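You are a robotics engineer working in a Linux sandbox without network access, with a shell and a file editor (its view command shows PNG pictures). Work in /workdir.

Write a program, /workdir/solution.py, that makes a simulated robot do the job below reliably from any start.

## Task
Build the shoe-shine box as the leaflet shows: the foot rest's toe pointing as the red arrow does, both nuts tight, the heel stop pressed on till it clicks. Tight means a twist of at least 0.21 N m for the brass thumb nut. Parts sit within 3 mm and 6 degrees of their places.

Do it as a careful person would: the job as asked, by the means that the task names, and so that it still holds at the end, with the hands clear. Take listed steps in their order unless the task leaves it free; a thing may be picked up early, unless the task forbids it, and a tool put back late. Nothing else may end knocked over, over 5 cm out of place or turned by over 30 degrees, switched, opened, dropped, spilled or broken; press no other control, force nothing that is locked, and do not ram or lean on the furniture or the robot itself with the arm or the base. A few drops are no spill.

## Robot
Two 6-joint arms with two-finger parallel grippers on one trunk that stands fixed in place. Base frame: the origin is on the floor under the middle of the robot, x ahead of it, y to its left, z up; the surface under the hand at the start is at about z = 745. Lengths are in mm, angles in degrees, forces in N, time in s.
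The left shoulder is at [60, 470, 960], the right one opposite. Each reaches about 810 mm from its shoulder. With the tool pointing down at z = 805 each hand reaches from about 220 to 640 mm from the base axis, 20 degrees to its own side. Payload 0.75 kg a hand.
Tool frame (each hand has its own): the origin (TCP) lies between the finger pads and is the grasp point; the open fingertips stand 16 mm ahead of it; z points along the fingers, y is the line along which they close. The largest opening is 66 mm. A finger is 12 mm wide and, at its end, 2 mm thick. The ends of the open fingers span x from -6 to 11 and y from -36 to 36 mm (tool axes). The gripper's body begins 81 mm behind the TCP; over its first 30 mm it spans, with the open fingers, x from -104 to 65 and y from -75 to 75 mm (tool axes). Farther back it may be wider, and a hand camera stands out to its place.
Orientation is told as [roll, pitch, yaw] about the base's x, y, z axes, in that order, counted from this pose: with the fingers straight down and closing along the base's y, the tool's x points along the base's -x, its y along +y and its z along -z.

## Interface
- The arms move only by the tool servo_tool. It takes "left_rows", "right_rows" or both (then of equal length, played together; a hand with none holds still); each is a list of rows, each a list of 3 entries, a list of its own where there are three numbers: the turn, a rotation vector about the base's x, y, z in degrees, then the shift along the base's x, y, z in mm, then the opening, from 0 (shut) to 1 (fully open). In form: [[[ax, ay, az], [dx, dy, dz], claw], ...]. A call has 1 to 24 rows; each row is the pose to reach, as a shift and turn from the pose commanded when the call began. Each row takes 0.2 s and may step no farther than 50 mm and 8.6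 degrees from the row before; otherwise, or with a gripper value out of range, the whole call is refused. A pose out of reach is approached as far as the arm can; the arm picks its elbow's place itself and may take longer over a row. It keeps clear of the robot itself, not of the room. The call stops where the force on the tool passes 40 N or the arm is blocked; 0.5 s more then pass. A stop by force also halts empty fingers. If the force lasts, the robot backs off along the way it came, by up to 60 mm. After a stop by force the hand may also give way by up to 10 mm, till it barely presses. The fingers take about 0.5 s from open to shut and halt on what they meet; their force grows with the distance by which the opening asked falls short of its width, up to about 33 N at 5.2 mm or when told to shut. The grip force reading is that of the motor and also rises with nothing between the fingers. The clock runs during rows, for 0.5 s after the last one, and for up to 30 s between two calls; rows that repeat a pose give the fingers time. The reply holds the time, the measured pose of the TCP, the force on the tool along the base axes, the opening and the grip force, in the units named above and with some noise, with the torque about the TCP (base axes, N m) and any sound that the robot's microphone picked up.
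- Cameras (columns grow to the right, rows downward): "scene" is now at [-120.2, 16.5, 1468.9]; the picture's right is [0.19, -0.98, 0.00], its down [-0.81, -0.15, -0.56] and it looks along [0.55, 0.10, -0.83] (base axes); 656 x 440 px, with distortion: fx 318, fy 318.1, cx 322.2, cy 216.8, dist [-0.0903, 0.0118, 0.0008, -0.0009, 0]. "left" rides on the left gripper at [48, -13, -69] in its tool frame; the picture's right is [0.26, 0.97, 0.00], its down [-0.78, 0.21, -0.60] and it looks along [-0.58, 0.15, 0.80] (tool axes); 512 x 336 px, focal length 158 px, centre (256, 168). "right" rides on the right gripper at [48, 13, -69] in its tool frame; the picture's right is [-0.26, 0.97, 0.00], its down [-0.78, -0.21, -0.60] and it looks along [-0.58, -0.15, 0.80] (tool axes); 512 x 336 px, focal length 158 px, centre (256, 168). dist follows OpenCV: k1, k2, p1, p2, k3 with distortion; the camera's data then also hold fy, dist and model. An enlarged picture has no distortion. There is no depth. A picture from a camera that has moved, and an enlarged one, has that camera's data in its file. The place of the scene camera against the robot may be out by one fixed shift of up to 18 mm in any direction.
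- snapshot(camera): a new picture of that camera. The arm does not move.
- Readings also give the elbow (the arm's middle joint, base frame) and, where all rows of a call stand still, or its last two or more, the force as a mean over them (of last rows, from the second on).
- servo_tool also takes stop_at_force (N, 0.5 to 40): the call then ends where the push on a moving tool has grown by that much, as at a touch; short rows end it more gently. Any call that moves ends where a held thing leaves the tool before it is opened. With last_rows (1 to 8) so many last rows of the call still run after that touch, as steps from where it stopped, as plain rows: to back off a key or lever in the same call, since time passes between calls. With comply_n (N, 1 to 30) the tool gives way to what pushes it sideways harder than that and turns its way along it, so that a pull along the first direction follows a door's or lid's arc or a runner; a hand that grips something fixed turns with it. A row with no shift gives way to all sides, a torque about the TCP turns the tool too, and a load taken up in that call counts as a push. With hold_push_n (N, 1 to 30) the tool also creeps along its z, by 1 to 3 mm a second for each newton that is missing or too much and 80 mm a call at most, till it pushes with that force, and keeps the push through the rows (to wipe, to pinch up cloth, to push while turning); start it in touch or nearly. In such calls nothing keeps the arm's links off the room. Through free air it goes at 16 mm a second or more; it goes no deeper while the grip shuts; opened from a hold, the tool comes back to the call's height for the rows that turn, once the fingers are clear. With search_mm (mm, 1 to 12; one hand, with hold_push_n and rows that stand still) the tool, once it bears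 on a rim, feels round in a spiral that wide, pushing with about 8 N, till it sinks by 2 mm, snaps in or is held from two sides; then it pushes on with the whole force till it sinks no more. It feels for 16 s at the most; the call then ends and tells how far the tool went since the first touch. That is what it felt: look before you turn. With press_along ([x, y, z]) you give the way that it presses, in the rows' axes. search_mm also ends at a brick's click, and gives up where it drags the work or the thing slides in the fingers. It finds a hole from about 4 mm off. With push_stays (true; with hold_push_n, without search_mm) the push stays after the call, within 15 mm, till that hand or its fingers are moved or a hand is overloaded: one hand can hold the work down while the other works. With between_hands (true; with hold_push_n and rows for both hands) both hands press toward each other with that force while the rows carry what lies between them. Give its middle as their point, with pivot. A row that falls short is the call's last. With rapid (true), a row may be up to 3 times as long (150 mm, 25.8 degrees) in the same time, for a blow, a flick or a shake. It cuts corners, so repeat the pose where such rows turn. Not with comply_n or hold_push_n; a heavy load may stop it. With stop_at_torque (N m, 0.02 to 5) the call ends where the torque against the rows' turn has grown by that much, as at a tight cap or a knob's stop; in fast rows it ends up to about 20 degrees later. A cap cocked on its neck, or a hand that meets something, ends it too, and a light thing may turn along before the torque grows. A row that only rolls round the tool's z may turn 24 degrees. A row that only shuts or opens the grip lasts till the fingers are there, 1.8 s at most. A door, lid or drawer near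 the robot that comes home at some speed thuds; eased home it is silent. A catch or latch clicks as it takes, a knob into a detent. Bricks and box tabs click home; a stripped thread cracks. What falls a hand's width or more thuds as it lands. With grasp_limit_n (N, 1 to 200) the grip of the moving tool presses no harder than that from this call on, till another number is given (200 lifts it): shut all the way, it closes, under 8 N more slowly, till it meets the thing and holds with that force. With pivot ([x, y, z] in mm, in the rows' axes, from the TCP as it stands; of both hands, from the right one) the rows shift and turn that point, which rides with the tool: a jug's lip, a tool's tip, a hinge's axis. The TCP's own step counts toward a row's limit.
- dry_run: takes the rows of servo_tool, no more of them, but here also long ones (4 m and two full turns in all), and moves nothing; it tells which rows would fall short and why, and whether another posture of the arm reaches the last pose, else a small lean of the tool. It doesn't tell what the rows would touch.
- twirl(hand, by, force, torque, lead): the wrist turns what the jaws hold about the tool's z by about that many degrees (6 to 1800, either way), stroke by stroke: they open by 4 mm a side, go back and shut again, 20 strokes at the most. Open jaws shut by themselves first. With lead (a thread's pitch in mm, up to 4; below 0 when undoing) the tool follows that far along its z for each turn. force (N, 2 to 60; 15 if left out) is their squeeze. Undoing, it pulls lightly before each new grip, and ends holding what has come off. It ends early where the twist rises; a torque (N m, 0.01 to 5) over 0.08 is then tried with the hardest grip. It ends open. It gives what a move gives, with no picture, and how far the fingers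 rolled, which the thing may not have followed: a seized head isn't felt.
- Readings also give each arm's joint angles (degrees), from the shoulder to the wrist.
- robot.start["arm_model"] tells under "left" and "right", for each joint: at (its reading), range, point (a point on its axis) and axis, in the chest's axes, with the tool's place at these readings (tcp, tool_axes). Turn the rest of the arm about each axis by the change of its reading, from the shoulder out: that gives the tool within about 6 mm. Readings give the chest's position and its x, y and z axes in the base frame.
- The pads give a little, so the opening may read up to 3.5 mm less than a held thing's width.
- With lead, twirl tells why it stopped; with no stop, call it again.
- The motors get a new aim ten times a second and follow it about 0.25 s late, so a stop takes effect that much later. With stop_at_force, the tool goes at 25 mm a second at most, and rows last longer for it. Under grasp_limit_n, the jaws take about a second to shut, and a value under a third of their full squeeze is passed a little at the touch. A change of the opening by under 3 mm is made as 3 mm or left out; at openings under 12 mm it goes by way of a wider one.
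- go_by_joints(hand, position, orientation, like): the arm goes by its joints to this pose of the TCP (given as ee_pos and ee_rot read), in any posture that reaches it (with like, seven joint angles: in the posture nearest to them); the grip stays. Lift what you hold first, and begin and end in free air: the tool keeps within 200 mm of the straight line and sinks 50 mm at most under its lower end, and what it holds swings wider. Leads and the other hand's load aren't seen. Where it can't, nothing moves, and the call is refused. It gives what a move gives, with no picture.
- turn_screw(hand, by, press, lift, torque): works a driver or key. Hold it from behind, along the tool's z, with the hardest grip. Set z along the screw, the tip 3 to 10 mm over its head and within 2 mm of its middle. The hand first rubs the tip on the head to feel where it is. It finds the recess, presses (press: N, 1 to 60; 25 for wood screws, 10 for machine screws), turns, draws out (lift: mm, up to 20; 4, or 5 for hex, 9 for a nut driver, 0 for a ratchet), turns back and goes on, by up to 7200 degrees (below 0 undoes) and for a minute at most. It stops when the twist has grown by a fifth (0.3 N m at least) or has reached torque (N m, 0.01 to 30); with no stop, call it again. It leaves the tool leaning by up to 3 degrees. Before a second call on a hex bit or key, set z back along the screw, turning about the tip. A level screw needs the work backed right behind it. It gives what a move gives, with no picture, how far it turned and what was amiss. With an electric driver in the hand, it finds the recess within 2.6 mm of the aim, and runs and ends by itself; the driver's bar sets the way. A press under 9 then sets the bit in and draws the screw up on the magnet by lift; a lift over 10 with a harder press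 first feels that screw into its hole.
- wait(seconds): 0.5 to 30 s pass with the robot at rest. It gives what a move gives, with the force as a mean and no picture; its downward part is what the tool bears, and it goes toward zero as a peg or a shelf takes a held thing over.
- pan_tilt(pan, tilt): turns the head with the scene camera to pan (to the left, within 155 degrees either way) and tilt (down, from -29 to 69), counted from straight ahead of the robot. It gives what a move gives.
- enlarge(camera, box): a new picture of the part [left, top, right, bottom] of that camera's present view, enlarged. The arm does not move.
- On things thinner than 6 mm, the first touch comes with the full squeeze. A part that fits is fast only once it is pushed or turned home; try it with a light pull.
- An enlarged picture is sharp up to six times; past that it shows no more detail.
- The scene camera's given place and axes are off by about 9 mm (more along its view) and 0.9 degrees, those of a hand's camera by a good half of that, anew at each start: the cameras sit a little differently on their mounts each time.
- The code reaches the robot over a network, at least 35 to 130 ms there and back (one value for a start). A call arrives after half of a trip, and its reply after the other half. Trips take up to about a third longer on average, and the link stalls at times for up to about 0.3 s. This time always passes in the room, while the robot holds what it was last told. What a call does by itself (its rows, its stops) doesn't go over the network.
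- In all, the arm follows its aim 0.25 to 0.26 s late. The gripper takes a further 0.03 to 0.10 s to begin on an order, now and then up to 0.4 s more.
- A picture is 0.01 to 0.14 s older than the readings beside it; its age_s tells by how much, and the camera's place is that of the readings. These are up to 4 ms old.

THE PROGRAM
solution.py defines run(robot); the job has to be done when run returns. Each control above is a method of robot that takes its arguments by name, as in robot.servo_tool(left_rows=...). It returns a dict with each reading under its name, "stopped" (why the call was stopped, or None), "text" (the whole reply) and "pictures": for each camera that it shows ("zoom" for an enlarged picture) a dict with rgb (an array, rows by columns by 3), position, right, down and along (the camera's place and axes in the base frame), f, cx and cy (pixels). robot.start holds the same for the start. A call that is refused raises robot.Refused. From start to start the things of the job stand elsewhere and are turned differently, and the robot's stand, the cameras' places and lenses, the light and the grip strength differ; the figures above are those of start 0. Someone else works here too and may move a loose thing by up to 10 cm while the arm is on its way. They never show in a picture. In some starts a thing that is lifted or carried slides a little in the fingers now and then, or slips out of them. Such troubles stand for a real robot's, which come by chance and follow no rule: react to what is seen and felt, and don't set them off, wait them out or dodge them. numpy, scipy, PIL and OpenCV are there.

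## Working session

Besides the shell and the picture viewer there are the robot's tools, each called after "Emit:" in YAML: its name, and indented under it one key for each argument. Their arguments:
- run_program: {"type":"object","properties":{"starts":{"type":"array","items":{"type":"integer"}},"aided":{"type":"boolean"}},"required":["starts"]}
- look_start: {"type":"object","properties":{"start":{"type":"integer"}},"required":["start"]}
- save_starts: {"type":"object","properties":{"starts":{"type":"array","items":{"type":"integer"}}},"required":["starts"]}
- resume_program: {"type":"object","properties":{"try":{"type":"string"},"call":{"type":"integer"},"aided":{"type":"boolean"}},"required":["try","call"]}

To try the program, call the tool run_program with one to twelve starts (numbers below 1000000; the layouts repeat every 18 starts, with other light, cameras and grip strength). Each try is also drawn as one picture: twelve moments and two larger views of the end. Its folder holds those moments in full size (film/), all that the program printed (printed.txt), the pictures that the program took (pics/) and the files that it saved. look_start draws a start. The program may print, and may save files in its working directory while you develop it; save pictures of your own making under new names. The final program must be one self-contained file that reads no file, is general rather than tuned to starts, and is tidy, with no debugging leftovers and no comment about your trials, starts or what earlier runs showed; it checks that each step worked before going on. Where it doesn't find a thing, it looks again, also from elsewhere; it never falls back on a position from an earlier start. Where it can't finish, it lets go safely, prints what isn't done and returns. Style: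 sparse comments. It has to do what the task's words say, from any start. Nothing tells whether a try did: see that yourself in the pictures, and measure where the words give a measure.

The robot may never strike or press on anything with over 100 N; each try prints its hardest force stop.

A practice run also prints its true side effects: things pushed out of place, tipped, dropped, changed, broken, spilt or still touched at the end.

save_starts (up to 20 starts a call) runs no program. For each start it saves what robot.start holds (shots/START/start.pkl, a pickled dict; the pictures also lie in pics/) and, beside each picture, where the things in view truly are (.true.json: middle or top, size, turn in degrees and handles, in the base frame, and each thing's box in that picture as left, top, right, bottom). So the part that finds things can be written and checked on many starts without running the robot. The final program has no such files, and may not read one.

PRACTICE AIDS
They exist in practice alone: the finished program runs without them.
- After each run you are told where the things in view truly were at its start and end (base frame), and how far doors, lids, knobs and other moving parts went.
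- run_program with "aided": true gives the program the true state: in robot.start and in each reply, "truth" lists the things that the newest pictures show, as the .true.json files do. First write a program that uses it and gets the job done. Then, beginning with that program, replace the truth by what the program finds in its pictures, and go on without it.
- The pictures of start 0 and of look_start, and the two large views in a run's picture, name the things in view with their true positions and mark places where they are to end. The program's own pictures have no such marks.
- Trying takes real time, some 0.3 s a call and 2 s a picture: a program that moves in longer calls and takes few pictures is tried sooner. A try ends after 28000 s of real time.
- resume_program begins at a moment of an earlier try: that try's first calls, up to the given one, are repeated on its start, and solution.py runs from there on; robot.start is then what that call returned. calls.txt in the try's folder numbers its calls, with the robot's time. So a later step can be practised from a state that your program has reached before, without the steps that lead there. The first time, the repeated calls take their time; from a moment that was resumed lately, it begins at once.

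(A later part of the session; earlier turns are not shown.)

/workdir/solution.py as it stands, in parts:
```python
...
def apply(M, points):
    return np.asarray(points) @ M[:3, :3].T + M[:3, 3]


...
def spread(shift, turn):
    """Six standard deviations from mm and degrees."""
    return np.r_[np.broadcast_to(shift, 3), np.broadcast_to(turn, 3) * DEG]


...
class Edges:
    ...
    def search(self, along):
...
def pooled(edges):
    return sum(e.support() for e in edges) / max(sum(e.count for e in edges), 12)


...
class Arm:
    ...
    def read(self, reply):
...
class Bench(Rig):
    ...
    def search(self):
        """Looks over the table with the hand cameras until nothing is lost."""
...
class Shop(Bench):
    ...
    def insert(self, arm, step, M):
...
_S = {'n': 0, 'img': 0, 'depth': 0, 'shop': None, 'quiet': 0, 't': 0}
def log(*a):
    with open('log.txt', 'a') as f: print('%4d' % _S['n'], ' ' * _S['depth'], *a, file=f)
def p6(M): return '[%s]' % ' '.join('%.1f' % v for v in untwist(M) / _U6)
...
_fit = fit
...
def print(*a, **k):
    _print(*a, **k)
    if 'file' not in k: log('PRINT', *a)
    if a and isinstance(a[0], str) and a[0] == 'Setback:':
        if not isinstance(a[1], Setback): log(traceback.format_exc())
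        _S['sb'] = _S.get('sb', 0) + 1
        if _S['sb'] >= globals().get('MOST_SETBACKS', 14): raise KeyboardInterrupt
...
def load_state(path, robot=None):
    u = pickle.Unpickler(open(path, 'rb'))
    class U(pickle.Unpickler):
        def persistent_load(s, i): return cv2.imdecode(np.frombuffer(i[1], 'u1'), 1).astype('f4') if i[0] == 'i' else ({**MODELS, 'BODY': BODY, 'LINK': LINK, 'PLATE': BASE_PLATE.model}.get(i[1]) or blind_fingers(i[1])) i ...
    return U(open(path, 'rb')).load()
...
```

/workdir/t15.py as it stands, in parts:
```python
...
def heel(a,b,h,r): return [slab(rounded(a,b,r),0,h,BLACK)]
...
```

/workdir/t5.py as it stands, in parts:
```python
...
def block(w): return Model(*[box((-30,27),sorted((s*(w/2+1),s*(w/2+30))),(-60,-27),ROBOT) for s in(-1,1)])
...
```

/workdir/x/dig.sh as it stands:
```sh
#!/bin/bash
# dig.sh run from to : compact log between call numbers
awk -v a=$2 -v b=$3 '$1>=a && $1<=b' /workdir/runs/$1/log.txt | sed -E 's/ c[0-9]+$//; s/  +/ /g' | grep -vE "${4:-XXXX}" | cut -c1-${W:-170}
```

View /workdir/v/a.png

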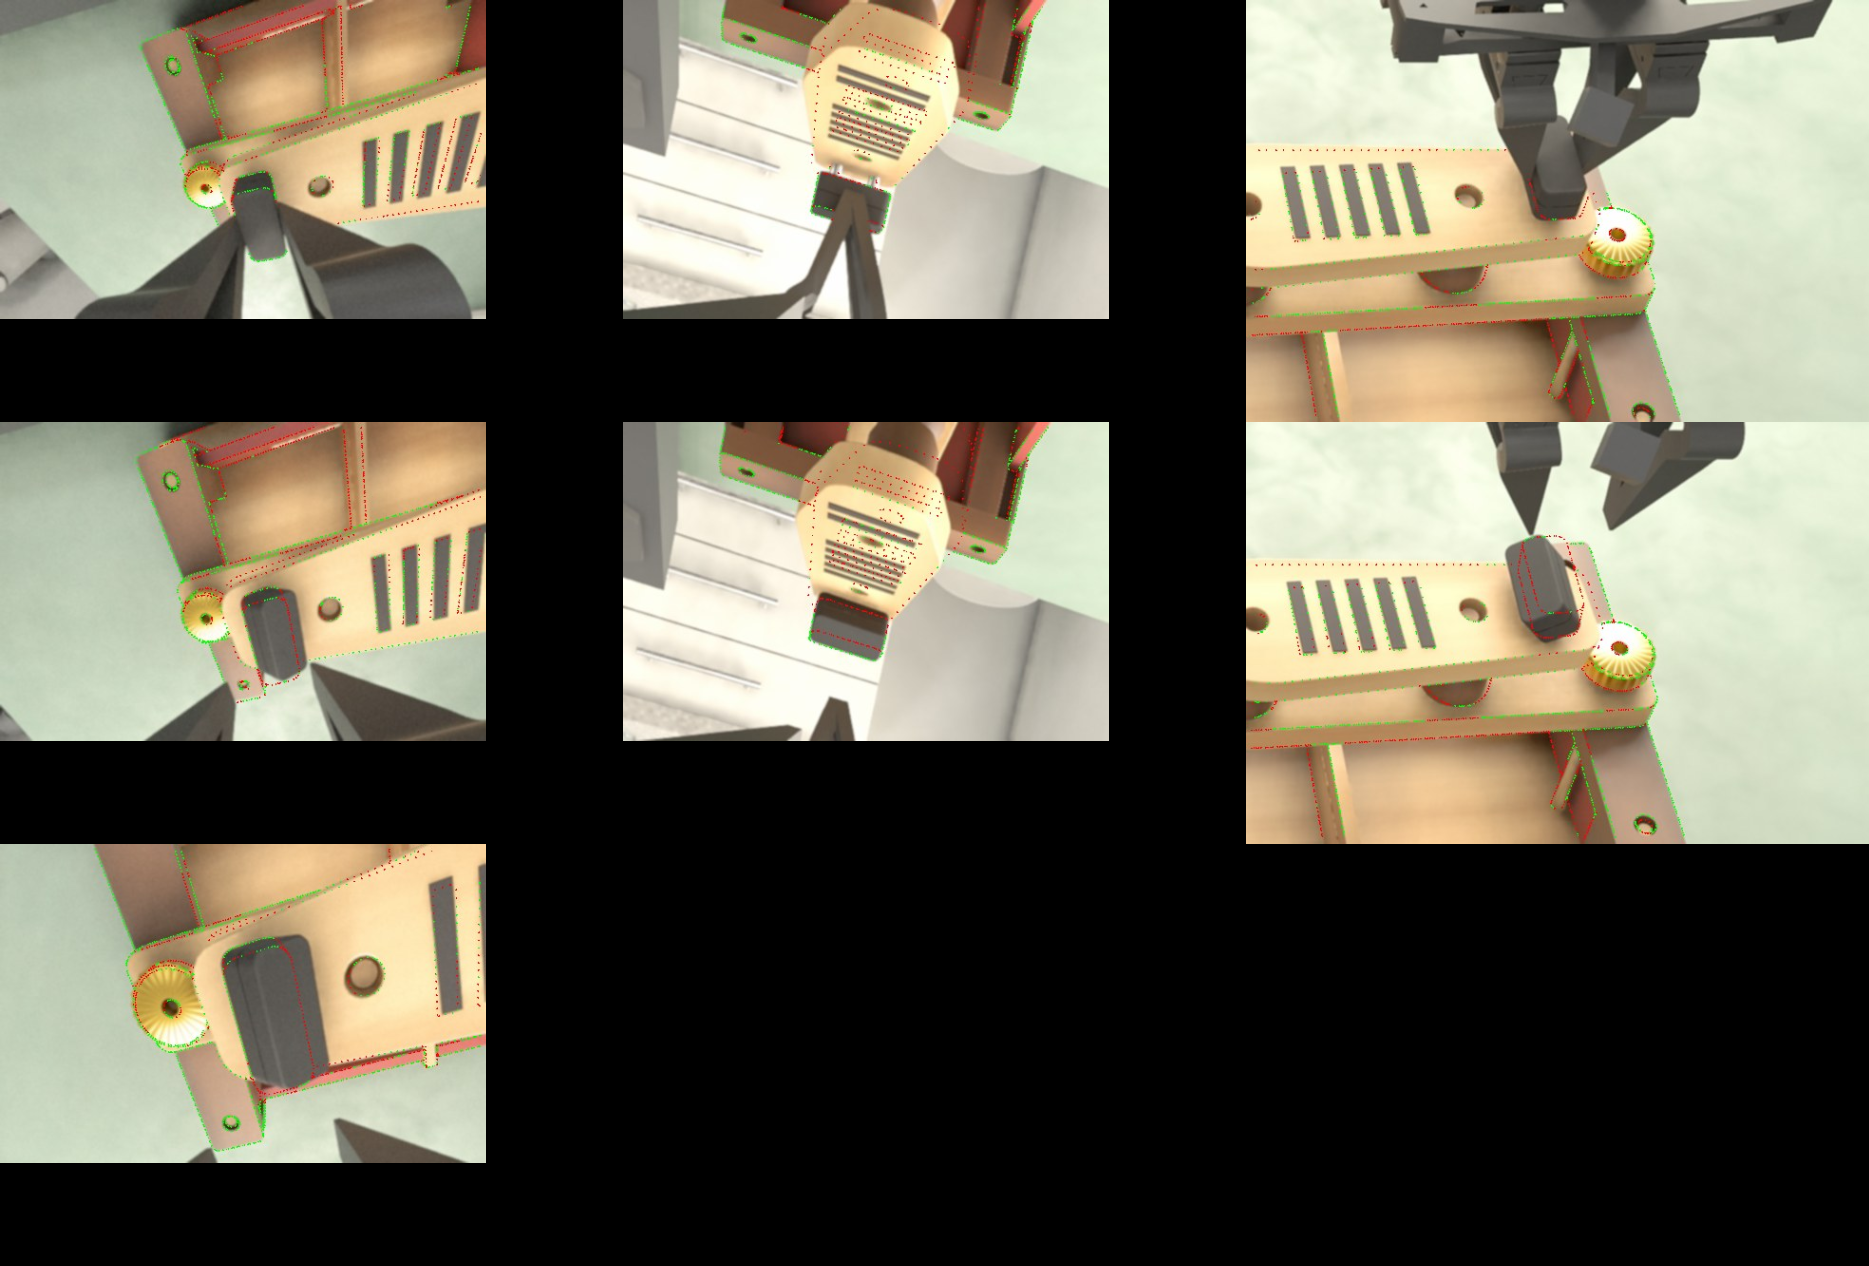

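```bash
cd /workdir; for r in 031_start1011 031_start1038 030_start1030 030_start1019 027_start109 027_start119 027_start121 027_start134; do echo $r $(grep -E "^ *[0-9]+ +let_go . floor" runs/$r/log.txt | tail -1 | grep -oE "y-?[0-9]+" ); sed -n '/insert . heel/,$p' runs/$r/log.txt | grep -E "off \[|PLACED|heel:.*floo\[|SOUND|NOT ACC|PRINT|insert" | sed -E 's/(post|side|end |divi|rail|pill|nut|brid|floo):[0-9.]+\/[0-9]+ //g; s/\|.*//; s/ +/ /g; s/fit#[0-9]+//' | cut -c6-60 | head -9| tr '\n' ';'; echo; done;  W=150 x/dig.sh 031_start1023 770 884 "fit#|mv miss|CK|park|search|let_go|resurvey|reset|recover" | tail -22
```

```text
031_start1011 y-91
insert R heel stop (-77.0 0.0 181.0 y0.0 t0.0) t1882 c5; foot:0.60/858 heel:0.48/258 ;off [1.0 0.6 7.0 -0.3 -1.3 -1.6]; foot:0.58/823 heel:0.59/238 ;off [-0.6 0.4 -4.2 -0.2 -0.1 -0.0]; foot:0.55/936 heel:0.60/400 ;PLACED heel stop [-0.3 0.3 0.4 -1.2 -1.4 -0.8] 0.60; foot:0.65/234 heel:0.63/85 ;SOUND heard: snap;
031_start1038 y-89
insert R heel stop (-77.0 0.0 181.0 y180.0 t0.0) t1964 ; foot:0.63/743 heel:0.66/248 ;off [1.7 2.7 3.0 -0.0 -1.5 -0.2]; foot:0.45/781 heel:0.63/247 ;off [3.1 0.4 -1.7 -0.3 -0.8 0.3]; foot:0.66/781 heel:0.61/243 ;off [0.5 -0.6 -5.0 -0.7 -0.6 -0.2]; foot:0.70/915 heel:0.66/414 ;PLACED heel stop [-0.4 -0.6 0.3 1.0 -0.4 -0.3] 0.66;
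030_start1030 y-89
insert R heel stop (-77.0 0.0 181.0 y180.0 t0.0) t1615 ; foot:0.62/779 heel:0.37/247 ;off [1.4 1.7 6.6 1.7 -0.5 -0.8]; foot:0.65/738 heel:0.40/221 ;off [0.3 -0.2 -5.0 -1.5 -1.1 0.7]; foot:0.62/913 heel:0.46/380 ;PLACED heel stop [0.4 -0.6 0.4 1.5 0.1 0.4] 0.46; foot:0.81/184 heel:0.33/75 ;SOUND heard: snap;
030_start1019 y-93
insert R heel stop (-77.0 0.0 181.0 y0.0 t0.0) t1885 c5; foot:0.67/890 heel:0.70/246 ;off [-2.8 1.6 5.8 -0.6 2.4 0.4]; foot:0.61/855 heel:0.64/233 ;off [-0.4 1.0 -1.1 0.0 0.4 -0.1]; foot:0.40/862 heel:0.66/238 ;off [-2.1 0.8 -2.1 0.5 0.6 0.5]; foot:0.62/872 heel:0.66/235 ;off [0.0 2.0 -1.1 -0.2 0.7 -0.5];
027_start109 y-92
insert R heel stop (-77.0 0.0 180.0 y0.0 t0.0) t1915 c6; foot:0.69/799 heel:0.66/240 ;off [0.6 -4.4 6.1 -0.9 0.3 1.1]; foot:0.64/829 heel:0.64/243 ;off [-0.7 0.5 -4.9 0.1 0.6 0.4]; foot:0.65/918 heel:0.72/392 ;PLACED heel stop [0.3 0.2 -0.8 -0.3 -0.6 -0.5] 0.72; foot:0.74/271 heel:0.39/36 ;PRINT Setback: the box is not where it was;
027_start119 y-91
insert R heel stop (-77.0 0.0 180.0 y180.0 t0.0) t1974 ; foot:0.65/839 heel:0.63/237 ;off [0.8 0.4 9.6 -0.3 -1.9 0.3]; foot:0.58/813 heel:0.58/228 ;off [-0.2 -1.2 -3.6 0.2 0.1 0.2]; foot:0.57/924 heel:0.67/399 ;PLACED heel stop [0.2 -1.5 -0.9 -0.1 0.4 -0.6] 0.67;PRINT Setback: the box is not where it was; foot:0.70/238 heel:0.63/76 ;
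027_start121 y89
insert R heel stop (-77.0 0.0 180.0 y0.0 t0.0) t1846 c5; foot:0.72/872 heel:0.63/254 ;off [0.0 -2.4 3.9 -0.3 0.1 0.6]; foot:0.73/860 heel:0.61/248 ;off [0.7 -0.7 -3.8 -0.2 -0.4 -0.2]; foot:0.74/925 heel:0.64/356 ;PLACED heel stop [0.6 -0.6 -0.8 0.2 -0.1 0.2] 0.64;PRINT Setback: the box is not where it was; foot:0.72/236 heel:0.57/78 ;
027_start134 y89

 831 off [3.9 -2.8 9.1 -0.1 -0.3 -0.2]
 831 thread_in R (112.0 0.0 133.0 y82.3 t0.0) . t1481
 835 off [0.8 0.5 -3.2 0.1 -0.7 0.1]
 840 verify R nut(301.8 0.9 883.7 y-107.2 t0.4) nut (112.0 0.0 138.7 y82.3 t0.0) t1512
 843 PLACED nut [0.6 0.5 0.5 0.3 0.4 80.6] 0.54
 843 tighten nut t1512
 846 centre_on R nut 26 t1530
 851 -> 6.15
 851 centre_on R nut t1538
 856 -> 6.14
 858 roll r 280 twist 0.04 F [1.1 2.2 7.7] [0.7 0.7 0.7] w 28.3 (115.8 0.9 136.2 y-166.8 t0.2)
 861 roll r -279 twist -0.04 F [ 1.2 3.5 -0.4] [0.8 0.5 0.2] w 39.4 (113.3 -4.0 135.8 y112.3 t0.1)
 863 STOPPED servo_tool stopped in row 16 (right hand): the torque grew by the amount asked; the commanded pose is now the measured one
 863 roll r 280 twist -0.11 F [-0.6 -1.2 0. ] [-0.5 0.1 0.3] w 27.3 (109.6 3.8 134.6 y-57.8 t0.3)
 866 roll r -169 twist -0.15 F [-3.6 0.4 4. ] [-0.3 -0.1 0.4] w 39.4 (117.0 10.3 134.6 y113.0 t1.1)
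 866 centre_on R nut t1568
 869 PRINT Setback: the nut is not on its rod
 882 approach R nut(293.5 1.1 884.4 y91.9 t0.2) g(0.0 0.0 19.5 y0.0 t0.0) t1605
 883 inspect R nut(293.5 1.1 884.4 y91.9 t0.2) t1613
 884 -> True
 884 -> True
 884 pick R nut(295.9 2.4 884.7 y93.9 t5.3) g(0.0 0.0 19.5 y0.0 t0.0) t1613
```

```bash
cd /workdir; cat > /tmp/t_tip.py <<'E'
import sys,glob,re,os; sys.path.insert(0,'/workdir')
from solution import *
import solution as S, L as LL
S._S['quiet']=1
def hinged(c,sig):
    J = np.block([[np.eye(3), np.cross(np.eye(3), c)], [np.zeros((3, 3)), np.eye(3)]]); return J@np.diag(sig**2)@J.T
SEESAW=hinged(np.array([-56.,0,0]),spread((0.8,0.6,0.2),(0.4,4,1.5)))
for run in sys.argv[1:]:
  L=open('/workdir/runs/%s/log.txt'%run).read().split('\n'); ns=[]; on=False
  for i,l in enumerate(L):
    on|=bool(re.search('insert . heel',l))
    if on and (' off [' in l or 'PLACED' in l): ns.append(int(re.search(r'fit#(\d+)',L[i-1]).group(1)))
  for n in ns[:7]:
    pairs,free,things,reach=load_state('/workdir/runs/%s/dump/%03d.pkl'%(run,n))
    rest=[t for t in things if t.kind=='foot rest'][0]; heel=[t for t in things if t.kind=='heel stop'][0]; b=rest.local; floor=rest.parent
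    es,_=S._fit(pairs,free,things,reach); s0=pooled([e for e in es if e.thing is rest]); h0=(inv(rest.world)@heel.world)[:3,3]-(-77,0,13)
    views=list(dict.fromkeys(v for v,_ in pairs))
    S._fit([(v,rest) for v in views],{rest:SEESAW},things,40)
    es,_=S._fit(pairs,{**free,rest:spread(0.5,0.7)},things,10)
    print(run[4:],n,'%.2f->%.2f'%(s0,pooled([e for e in es if e.thing is rest])),S.p6(inv(b)@rest.local),'toe',apply(inv(b)@rest.local,(45,0,0))-(45,0,0),'heel',h0.round(1),((inv(rest.world)@heel.world)[:3,3]-(-77,0,13)).round(1))
E
cd /tmp; OMP_NUM_THREADS=1 python3 t_tip.py 031_start1023 031_start1038 030_start1019 031_start1011
```

```text
start1023 572 0.76->0.76 [1.0 0.4 0.4 -0.1 -0.1 0.1] toe [0.95 0.53 0.53] heel [ 2.4 -1.1 16.8] [ 2.3 -1.3 17. ]
start1023 575 0.37->0.58 [1.3 1.2 4.1 -2.1 -4.7 2.0] toe [1.14 2.81 7.69] heel [-0.1 -1.7  6.1] [ 1.5 -0.7  8.7]
start1023 578 0.36->0.56 [0.9 1.3 3.5 -2.0 -3.6 2.2] toe [0.81 3.09 6.32] heel [ 2.5 -1.7  4. ] [ 5.9 -0.1  5. ]
start1038 555 0.63->0.76 [0.2 -0.2 -0.4 0.2 -0.6 0.5] toe [0.18 0.19 0.05] heel [-1.7 -2.7 12. ] [-1.8 -1.8 13.1]
start1038 558 0.45->0.77 [0.2 -1.0 1.1 1.0 -2.2 -0.4] toe [ 0.17 -1.26  2.89] heel [-3.1 -0.4  7.3] [-2.5  0.1  9.4]
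start1038 561 0.66->0.74 [0.6 -0.5 -0.3 0.3 -0.6 -0.7] toe [ 0.62 -1.04  0.24] heel [-0.5  0.6  4. ] [-0.8 -0.   5.1]
start1038 564 0.70->0.75 [0.5 -0.5 -0.1 0.4 -0.6 -0.7] toe [ 0.52 -1.04  0.39] heel [0.3 0.4 1.7] [ 0.2 -0.1  2.5]
start1019 558 0.66->0.71 [0.4 -0.0 -0.3 0.0 -0.7 0.1] toe [0.42 0.09 0.26] heel [-2.8  1.6 14.8] [-2.9  1.7 16. ]
start1019 561 0.61->0.70 [0.4 -0.3 -0.2 0.2 -0.7 0.3] toe [ 0.43 -0.09  0.27] heel [-0.5  0.9  7.9] [-0.6  1.6  9.1]
start1019 564 0.40->0.72 [0.5 -0.2 1.5 1.6 -2.5 0.8] toe [0.42 0.38 3.47] heel [-2.1  0.8  6.9] [-1.6  2.5  9. ]
start1019 567 0.62->0.71 [0.5 -0.7 -0.1 -0.0 -0.8 -0.2] toe [ 0.51 -0.82  0.5 ] heel [0.  2.  7.9] [-0.1  2.2  9.2]
start1019 570 0.56->0.69 [0.3 0.2 -0.3 0.2 -0.6 1.1] toe [0.34 1.06 0.22] heel [ 0.4 -2.2  4.8] [ 0.2 -0.8  6.1]
start1019 573 0.58->0.71 [0.2 0.1 0.0 0.6 -0.7 1.1] toe [0.23 0.94 0.56] heel [ 0.2 -1.6  1.7] [ 0.1 -0.2  2.7]
start1011 551 0.60->0.66 [0.0 -0.1 -0.3 -0.0 -0.7 0.3] toe [0.03 0.15 0.3 ] heel [ 1.   0.6 16. ] [ 1.2  0.7 17.2]
start1011 554 0.58->0.63 [0.4 -0.4 -0.3 -0.0 -0.8 -0.6] toe [ 0.43 -0.83  0.34] heel [-0.6  0.4  4.8] [-0.7 -0.1  6.2]
start1011 557 0.55->0.60 [0.4 -0.4 0.0 0.4 -0.7 -0.5] toe [ 0.43 -0.84  0.53] heel [-0.1  0.1  1.8] [-0.2 -0.2  2.5]
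```

```bash
cd /workdir; wc -l src/*.py; cat src/h_work.py
```

```text
   200 src/a_geom.py
    76 src/b_parts.py
   216 src/c_vision.py
   252 src/d_find.py
   347 src/e_arm.py
   316 src/f_plan.py
   260 src/g_sight.py
   438 src/h_work.py
   172 src/i_job.py
  2277 total


# ---------------------------------------------------------------- handling

STROKE, TIGHT = 140 * DEG, 0.3
IN_HAND = spread((1.5, 0.5, 1.5), (1, 2, 1))


def about(thing, point, sigmas):
    """Covariance, in a held thing's axes, of a doubt that is given in the tool's axes at a point of the tool."""
    M = inv(thing.local)
    R, c = M[:3, :3], apply(M, point)
    J = np.block([[R, np.cross(np.eye(3), c) @ R], [np.zeros((3, 3)), R]])
    return J @ np.diag(sigmas ** 2) @ J.T


def askew(end, a, b):
    """The pose that moves the points `end` and `-end` by a and b."""
    return pose((a + b) / 2, rotmat(np.cross(end, a - b) / (2 * end @ end + 1e-9)))


def all_rolls(q):
    return [np.r_[q[:5], k * np.pi / 3] for k in range(6)]


class Shop(Bench):

    def look_pose(self, arm, G, thing=None):
        """A pose over a grasp from which the camera sees past the fingers, and all of a small thing."""
        obstacles, aim, points = self.obstacles(arm), apply(G, PAD), apply(G, PAD)[None]
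        if thing and thing.model.radius < 65:
            aim, points = apply(thing.world, thing.model.centre), outline(thing)
        farther = 30 * (self.looks[thing] // 2 % 3)
        for back, more in sorted(itertools.product((0, 30, 65), (0, 20, 45, 80)), key=sum):
            for ease in (0, 0.25, 0.5):
                R = rotmat(ease * unit(np.cross(G[:3, 2], -UP)) * acos(-G[2, 2])) @ G[:3, :3]
                M = pose(aim - R @ (24, 0, 62 + back + farther) + more * UP, R)
                q = arm.ik(M, True)
                if q is not None:
                    p = apply(inv(arm.fk(q) @ arm.mount), points)
                    if (HAND_FOCUS * abs(p[:, :2]) < p[:, 2:] * HAND_SIZE / 2).all() and arm.clearance(q, arm.opening, obstacles, None, 13) > 12:
                        return M
        return raised(G, 110)

    def approach(self, arm, thing, grasp):
        """Brings the open fingers over the thing; False if a close look shows that it lies otherwise."""
        arm.opening, self.surveyed = grasp.opening, False
        self.travel(arm, self.look_pose(arm, thing.world @ grasp.pose, thing))
        return self.inspect(arm, thing)

    def reach_down(self, arm, G):
        above = [arm.ik(backed(G, d) @ inv(arm.bias), True) for d in (45, 30, 16)]
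        way = above[0] is not None and (arm.route(above[0], self.obstacles(arm)) or arm.sweep(arm.q, above[0], 20))
        self.follow(arm, way and way + above[1:])
        self.settle(arm, backed(G, 16), within=2.5)
        self.straight(arm, G, 6)
        self.settle(arm, G, within=2)

    def back_off(self, *arms):
        paths = {arm: [arm.q] for arm in arms}
        for arm, distance in itertools.product(arms, (1, 8, 18, 30, 45)):
            q = arm.ik(backed(arm.fk(arm.q), distance), True)
            paths[arm].append(paths[arm][-1] if q is None else q)
        self.send({arm: arm.aims(path[1:]) for arm, path in paths.items()})

    def pick(self, arm, thing, grasp):
        self.reach_down(arm, thing.world @ grasp.pose)
        self.grip(arm, 0)
        if not grasp.width - 5 - 5 * (not grasp.fine) * (grasp.width > 28) < arm.width < grasp.width + 4:
            self.grip(arm, grasp.opening)
            self.back_off(arm)
            raise Setback("the fingers missed the %s" % thing.kind)
        self.relax(arm)
        self.hold(arm, thing, grasp)
        self.lift(arm)
        self.check_hold(arm)

    def lift(self, arm):
        """Draws the held thing straight up until it is free."""
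        height = max(free_height(arm.held, self.present()) + 10, 20)
        if height > 45:
            self.shake(arm, [raised(arm.tool.world, h) for h in np.r_[1:height:3, [height] * 5]], 0.5)
        else:
            self.follow(arm, [arm.ik(raised(arm.fk(arm.q), h), True) for h in np.r_[1, 4:height:6, height]], False)

    def hold(self, arm, thing, grasp):
        """The fingers square and centre what they take."""
        arm.held, arm.held_width, arm.grasp, arm.origin, arm.tries = thing, arm.width, grasp, (thing.parent, thing.local), 0
        thing.attach(arm.tool)
        self.looks[thing] = 0
        if grasp.fine:
            miss = untwist(pose(-PAD) @ thing.local @ grasp.pose @ pose(PAD)) * [1, 0, 1, 0, 1, 0]
            thing.local = pose(PAD) @ twist(miss) @ pose(-PAD) @ inv(grasp.pose)

    def check_hold(self, arm, views=()):
        """Refits the held part, which may have slid or turned in the fingers."""
        thing = arm.held
        if not arm.gripping:
            raise Setback("the %s slipped out" % thing.kind)
        views, before = views or [self.hand_view(arm, outline(thing, 8))], thing.local
        trials = [(0.25, before)]
        for scale, reach in ((1, 12), (3, 36), (6, 60)):
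            doubt = IN_HAND * [scale, 1, scale, 1, scale, 1] if arm.grasp.fine else IN_HAND * scale
            share = pooled(fit([(view, thing) for view in views], {thing: about(thing, PAD, doubt)}, self.present(), reach)[0])
            trials.append((share - 0.015 * scale, thing.local))
            thing.local = before
            if share > 0.55:
                break
        thing.local = max(trials, key=lambda t: t[0])[1]

    def let_go(self, arm, parent=None):
        self.relax(arm)
        arm.held.attach(parent)
        arm.held = arm.target = None
        self.grip(arm, arm.held_width + arm.grasp.opening - arm.grasp.width)
        self.back_off(arm)

    def put(self, arm, M):
        """Sets the held thing down at this pose; a wall is eased into its slot."""
        thing = arm.held
        self.travel(arm, raised(M, 20 if thing.kind in WALLS else 14) @ inv(thing.local))
        self.check_hold(arm)
        if thing.kind in WALLS:
            self.sight(arm, [self.hand_view(arm, around(M[:3, 3], 90))], [self.rack], {}, 14)
            self.shake(arm, [raised(M, h) @ inv(thing.local) for h in np.r_[20:-3:-1, [-3] * 5]], 1.5)
        else:
            self.straight(arm, raised(M, 5) @ inv(thing.local), 6)
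            self.straight(arm, raised(M, -5) @ inv(thing.local), 2.5, False)
        self.let_go(arm)
        thing.local = rest_on(thing.kind, levelled(thing.world[:3, :3]), *apply(thing.world, thing.model.centre)[:2])

    def lower_and_open(self, arm):
        with suppress(Setback):
            self.play({arm: [[[0, 0, 0], [0, 0, -12 * k], 0] for k in range(1, 25)]}, stop_at_force=22)
        self.let_go(arm)

    def rake(self, thing, stroke):
        arm = stroke.arm
        if self.approach(arm, thing, stroke.grasp):
            before = thing.world
            self.reach_down(arm, before @ stroke.grasp.pose)
            self.straight(arm, before @ stroke.target, 6, False)
            self.back_off(arm)
            self.lost.append(thing)
            self.resurvey()
            if norm(thing.world[:3, 3] - before[:3, 3]) < 8:
                raise Setback("the %s doesn't come nearer" % thing.kind)

    def trace_slip(self, arm):
        """A part that slipped out is in its place if it was over it, where it lay if it was barely lifted, and else lost."""
        thing, target, (parent, local) = arm.held, arm.target, arm.origin
        self.let_go(arm)
        if target:
            step, M = target
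            thing.parent, thing.local = self.floor, raised(M, step.proud)
            self.verify(arm, thing, step, thing.local)
        elif norm(thing.world[:3, 3] - Frame(local, parent).world[:3, 3]) < 60:
            thing.parent, thing.local = parent, local
        else:
            self.lost.append(thing)

    def recover(self):
        """Frees the hands after a setback and finds out anew where things are."""
        for arm in self.arms:
            if arm.held:
                self.grip(arm, 0)
                if not arm.gripping:
                    self.trace_slip(arm)
                elif free_height(arm.held, self.present()) > 4:
                    self.lift(arm)
            arm.target = None
        self.resurvey()

    def stand_by(self, arm, *busy):
        """Sets the idle hand where its camera sees the box from the side, clear of the other arm's `busy` postures."""
        centre, things = apply(self.floor.world, (0, 0, 110)), self.present() + [s for q in busy for s in self.other(arm).solids(q)]
        for distance, pitch, swing in ((470, 62, -14), (420, 58, -14), (360, 52, -14), (300, 45, -25), (300, 45, -50), (280, 40, 0)):
            M = self.overlook(arm, centre, distance, pitch, swing * arm.side, 0, 2)
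            q = arm.ik(M)
            if q is not None and arm.strain(q) < 4 and arm.clearance(q, 66, things, None, 56) > 55:
                if abs(q - arm.q).max() > 4 * DEG:
                    self.travel(arm, M)
                    self.relax(arm)
                return
        self.park(arm)

    def work_views(self, arm, thing, M):
        """Pictures from all three cameras of where a part meets its mates."""
        model, things = thing.model, self.present()
        zone = np.vstack([apply(M, box(*zip(model.low - 22, np.minimum(model.high, (999, 999, 40)) + 12), 0)[0]), around(M[:3, 3], 60, -30)])
        views = [self.hand_view(arm, np.vstack([zone, outline(thing, 5)])), self.hand_view(self.other(arm), zone),
                 self.scene_view(self.scene_picture(zone), Frame(self.head.world))]
        still = [t for t in family(self.floor, things) if t is not thing]
        for view, frame in ((views[1], self.other(arm).tool), (views[2], views[2].frame)):
            fit([(view, t) for t in still], {frame: spread(2, 0.25)}, things, 24, (5,))
        return views

    def align(self, arm, goal):
        """Looks at the held part and the box together; returns how high the part's higher end is above its goal."""
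        thing = arm.held
        views = self.work_views(arm, thing, self.floor.world @ goal)
        if self.sight_box(arm, views, {thing: about(thing, PAD, IN_HAND)})[thing] < 0.3 or not arm.gripping:
            self.check_hold(arm, views)
            if self.sight_box(arm, views, {thing: about(thing, PAD, IN_HAND)})[thing] < 0.18:
                raise Setback("the %s is not seen in the fingers" % thing.kind)
        return self.height(thing, goal)

    def misses(self, thing, goal, points):
        return apply(inv(self.floor.world @ goal) @ thing.world, points) - points

    def height(self, thing, goal):
        return self.misses(thing, goal, thing.model.body * [1, 1, 0])[:, 2].max()

    def holding_at(self, arm, M):
        """The tool pose that holds the part at a pose in the floor's frame."""
        return self.floor.world @ M @ inv(arm.held.local)

    def thread_in(self, arm, M, gate):
        """Lowers the held part past a gate, one end after the other, trying round the place where it is seen."""
        goal, trim, pushes = raised(M, gate.height), np.zeros(3), 0
        for attempt in range(14):
            ends = self.misses(arm.held, goal, np.array([gate.end, -gate.end]))
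            if ends[:, 2].max() < -2.2:
                return
            k = ends[:, 2].argmin()
            low, high, end = ends[k], ends[1 - k], gate.end * (1 - 2 * k)
            along, lead = unit(end), min(0.11 * norm(end), 8) * (gate.give > 0)
            if attempt:
                trim = np.clip(trim - 0.4 * (high - aimed) * [1, 1, 0] - 0.4 * trim, -2.5, 2.5)
            aimed = trim + rot_z(2.4 * attempt)[:, 0] * min(0.5 * attempt ** 0.5, 1.6)
            sideways, push = aimed - along * (aimed @ along), along * gate.give * min(1 + 0.4 * pushes, 2.2)
            if low[2] < -1.8:
                pushes += 1
                keys = [(5, push - 4.5 * UP, push + sideways + 4 * UP), (14, push - 6 * UP, push + sideways - 6 * UP)]
            elif lead:
                back = sideways - along * gate.give
                keys = [(4, back + 4 * UP, back + (4 + lead) * UP), (11, back - 4 * UP, back + (lead - 4) * UP),
                        (3, push - 4.5 * UP, push + sideways + 2 * UP), (10, push - 6 * UP, push + sideways - 6 * UP)]
            else:
                keys = [(4, aimed + 4 * UP, aimed + 4 * UP), (15, aimed - 6 * UP, aimed - 6 * UP)]
            way = [np.array([low, high])]
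            for rows, *key in keys + [(5, *keys[-1][1:])]:
                way += list(np.linspace(way[-1], key, rows + 1)[1:])
            self.shake(arm, [self.holding_at(arm, goal @ askew(end, *pair)) for pair in way[1:]], 1 + 0.06 * attempt)
            if self.align(arm, goal) > 11:
                break
        if self.height(arm.held, goal) > -2:
            raise Setback("the %s doesn't go in" % arm.held.kind)

    def seat(self, arm, M):
        self.straight(arm, self.holding_at(arm, raised(M, -3)), 4, False)
        height = self.align(arm, M)
        for deeper in (3, 5, 6):
            if height < 1.8:
                break
            heights = np.r_[np.linspace(max(height - 4, -3), -deeper, 10), [-deeper] * 6]
            self.shake(arm, [self.holding_at(arm, raised(M, h)) for h in heights])
            before, height = height, self.align(arm, M)
            if height > before - 0.3:
                break

    def insert(self, arm, step, M):
        thing, floor, top = arm.held, self.floor, step.gates[0].height
        hover = self.holding_at(arm, step.aside @ raised(M, top + HOVER))
        q = arm.ik(hover, True)
        if q is None:
            raise Setback("the %s arm doesn't reach" % arm.name)
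        if thing.kind == "nut":
            M = M @ flat(0, 0, 0, STROKE + q[5])
            hover = self.holding_at(arm, raised(M, top + HOVER))
        self.stand_by(self.other(arm), *(all_rolls(q) if thing.kind == "nut" else [q]))
        self.travel(arm, hover)
        self.check_hold(arm)
        arm.target = step, M
        self.align(arm, raised(M, top))
        if step.aside[0, 3]:
            self.straight(arm, self.holding_at(arm, raised(M, top + 7)), 3)
        self.clicked = False
        for gate in step.gates:
            if self.height(thing, M) > gate.height + 16:
                self.straight(arm, self.holding_at(arm, raised(M, gate.height + 6)), 4, False)
                self.align(arm, raised(M, gate.height))
            self.thread_in(arm, M, gate)
        if thing.kind == "nut":
            turns = [M @ flat(0, 0, 3.5, -a) for a in np.linspace(0, 2 * STROKE, 39)]
            self.follow(arm, [arm.ik(self.holding_at(arm, turn) @ inv(arm.bias), True) for turn in turns], False)
        elif not step.proud:
            self.seat(arm, M)
        self.let_go(arm, floor)
        self.verify(arm, thing, step, raised(M, step.proud))

    def centre_on(self, arm, step, above=0.0):
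        """Looks at a nut on its rod and sets the open fingers round it; returns how high it stands."""
        nut, floor, M = step.part, self.floor, step.poses[0]
        nut.local = raised(M, nut.local[2, 3] - M[2, 3])
        views = self.work_views(arm, nut, floor.world @ M)
        if self.sight_box(arm, views, {nut: spread((0.2, 0.2, 2), 0.3)})[nut] < 0.2:
            step.part = None
            raise Setback("the nut is not on its rod")
        self.settle(arm, pose(apply(floor.world @ M, (0, 0, 20.5 + above)), levelled(arm.tool.world[:3, :3])), within=1.2)
        return nut.local[2, 3] - M[2, 3]

    def twist_home(self, arm, goal):
        """Turns on in small steps; tells whether the twist reading got up to the goal."""
        twists = [0, 0]
        while len(twists) < 16 and arm.width > 27 and np.mean(twists[-3:]) < goal:
            self.roll(arm, 5 * DEG, stop_at_torque=0.6)
            twists.append(arm.twist)
        return np.mean(twists[-3:]) >= goal

    def tighten(self, step):
        """Runs a started nut down, stroke by stroke, and twists it tight."""
        point = apply(self.floor.world @ step.poses[0], (0, 0, 47))
        arm = self.arms[int(point[1] < 30)]
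        q = arm.ik(pose(point, slanted(arm, point, 0, 0, -STROKE / DEG)), True)
        if q is None:
            raise Setback("the %s arm doesn't reach the nut" % arm.name)
        self.stand_by(self.other(arm), *all_rolls(q))
        arm.opening = 39
        self.travel(arm, arm.fk(q))
        start = height = self.centre_on(arm, step, 26)
        self.centre_on(arm, step)
        friction, met, goal = [0.05], False, TIGHT
        for stroke in range(1, 19):
            self.grip(arm, 0)
            if arm.width < 26:
                met = True
            elif met and height < 1.8:
                step.done, goal = self.twist_home(arm, goal + np.mean(friction)), max(goal - 0.02, 0.23)
            else:
                self.roll(arm, 2 * STROKE, 12 * DEG, stop_at_torque=0.12)
                met = bool(self.reply["stopped"]) or arm.twist > 0.12 + np.mean(friction) or height < 0.6
            self.relax(arm)
            self.grip(arm, 39)
            if step.done or stroke > 4 and height > start - 0.7 > 5:
                break
            self.roll(arm, -STROKE - arm.q[5])
            friction.append(-arm.twist)
            if met or stroke % 2 == 0:
                height = self.centre_on(arm, step)
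        self.back_off(arm)
        if not step.done:
            step.part = step.part if height < 5.5 else None
            raise Setback("a nut doesn't get tight")
        step.part.local = step.poses[0]

    def reach_to_touch(self, arm, point, slant, opening, alone):
        """Brings the fingertips down on a point of the box; returns the posture."""
        arm.opening = opening
        self.travel(arm, raised(touch(arm, apply(self.floor.world, point), *slant), 35), alone)
        self.watch_floor(arm, point[0] / 70)
        G = touch(arm, apply(self.floor.world, point), *slant)
        self.straight(arm, raised(G, 9))
        self.settle(arm, raised(G, 9))
        self.straight(arm, G, 3, False)
        return arm.q

    def press_heel(self, step):
        """One hand holds the foot rest down while the other presses the heel stop until it clicks."""
        heel, points = step.part, np.array([(45, 0, 181), (-77, 0, 199)])
        places = apply(self.floor.world, points)
        holder, presser = arms = self.arms[::1 if places[0, 1] > places[1, 1] else -1]
        hold, press = press_slants(arms, places)
        self.lean(holder, self.reach_to_touch(holder, points[0], hold, 18, True), np.linspace(1, 8, 5))
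        try:
            q, force = self.reach_to_touch(presser, points[1], press, 0, False), 0
            while not self.clicked and force < 45 and presser.force[2] < 32:
                self.lean(presser, q, force + np.arange(1, 4))
                force += 3
            self.lean(presser, q, np.linspace(force, 0, 6))
            self.back_off(presser)
        finally:
            self.relax(holder)
            self.back_off(holder)
        if not self.clicked:
            step.part = None
            self.stand_by(self.arms[0], self.arms[1].q)
            self.verify(self.arms[1], heel, step, raised(heel.local, step.poses[0][2, 3] + step.proud - heel.local[2, 3]))
            raise Setback("the heel stop doesn't click")
        heel.local, step.done = raised(heel.local, -step.proud), True

    def verify(self, arm, thing, step, M):
        """Ticks the step off if the part is seen in its place, or fits the pictures as well there as anywhere."""
        views = self.work_views(arm, thing, self.floor.world @ M)
        for again in range(1 + (thing.kind == "post")):
            if again:
                turn_post(thing, self.present(), views)
            share = self.sight_box(arm, views, {thing: spread(2.5, 2.5)}, least=0)[thing]
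        found, miss = thing.local, inv(M) @ thing.local
        turn = acos(miss[2, 2]) if thing.kind in ROUND else norm(rotvec(miss[:3, :3]))
        close = norm(apply(miss, thing.model.centre) - thing.model.centre) < 2.7 and turn < 5.5 * DEG
        supports = []
        for thing.local in (found, M):
            edges, _ = fit([(view, thing) for view in views], {thing: spread(0.15, 0.15)}, self.present())
            supports.append(sum(e.support() for e in edges))
        if share > 0.25 and (close or supports[1] > 0.95 * supports[0] and turn < 45 * DEG):
            step.part, step.done, thing.local = thing, not step.proud, M
        else:
            thing.local = found if share > 0.25 else M

    def carry(self, poses, holds):
        """Both hands lift the floor by its rods and take it through the poses."""
        floor, holds = self.floor, dict(zip(self.arms, holds))
        for arm, hold in holds.items():
            arm.opening = 26
            self.travel(arm, self.look_pose(arm, rod_grasp(arm, floor.world, *hold)), arm is self.arms[0])
            self.watch_floor(arm, hold[0])
            self.reach_down(arm, rod_grasp(arm, floor.world, *hold))
        poses = [floor.world] + poses[1:]
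        way = [raised(poses[0], h) for h in (1, 5, 10, 15)]
        for A, B in zip(poses, poses[1:]):
            n = int(shift_between(A, B, floor.model) / 14) + 1
            way += [raised(blend(A, B, (k + 1) / n), 15) for k in range(n)]
        paths = {arm: [arm.ik(rod_grasp(arm, M, *hold) @ inv(arm.bias), True) for M in way] for arm, hold in holds.items()}
        try:
            for arm in self.arms:
                arm.opening = 0
            self.send({arm: [arm.aim] * 3 for arm in self.arms})
            if not all(1.5 < arm.width < 9 and all(q is not None for q in paths[arm]) for arm in self.arms):
                raise Setback("the hands can't carry the box")
            for part in (slice(4), slice(4, None)):
                self.send({arm: arm.aims(path[part]) for arm, path in paths.items()})
        finally:
            k = np.argmin(sum(norm(np.array([arm.q + 9 if q is None else q for q in path]) - arm.q, axis=1) for arm, path in paths.items()))
            floor.local = raised(way[k], TABLE_Z - way[k][2, 3])
            heights = np.linspace(way[k][2, 3] - TABLE_Z, -1, 6)
            self.send({arm: arm.aims([arm.ik(rod_grasp(arm, raised(floor.world, h), *hold) @ inv(arm.bias), True) for h in heights])
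                       for arm, hold in holds.items()})
            for arm in self.arms:
                arm.opening = 26
            self.send({arm: [arm.aim_for(arm.q, 0)] * 3 for arm in self.arms})
            self.back_off(*self.arms)
        for arm, hold in holds.items():
            self.watch_floor(arm, hold[0], (5, 2), 25)

    def watch_floor(self, arm, end, *leeways):
        """Refits the box from a look at one end of it."""
        self.sight_box(arm, [self.hand_view(arm, around(apply(self.floor.world, (70 * end, 0, 21)), 105, 110))], {}, *leeways)
```

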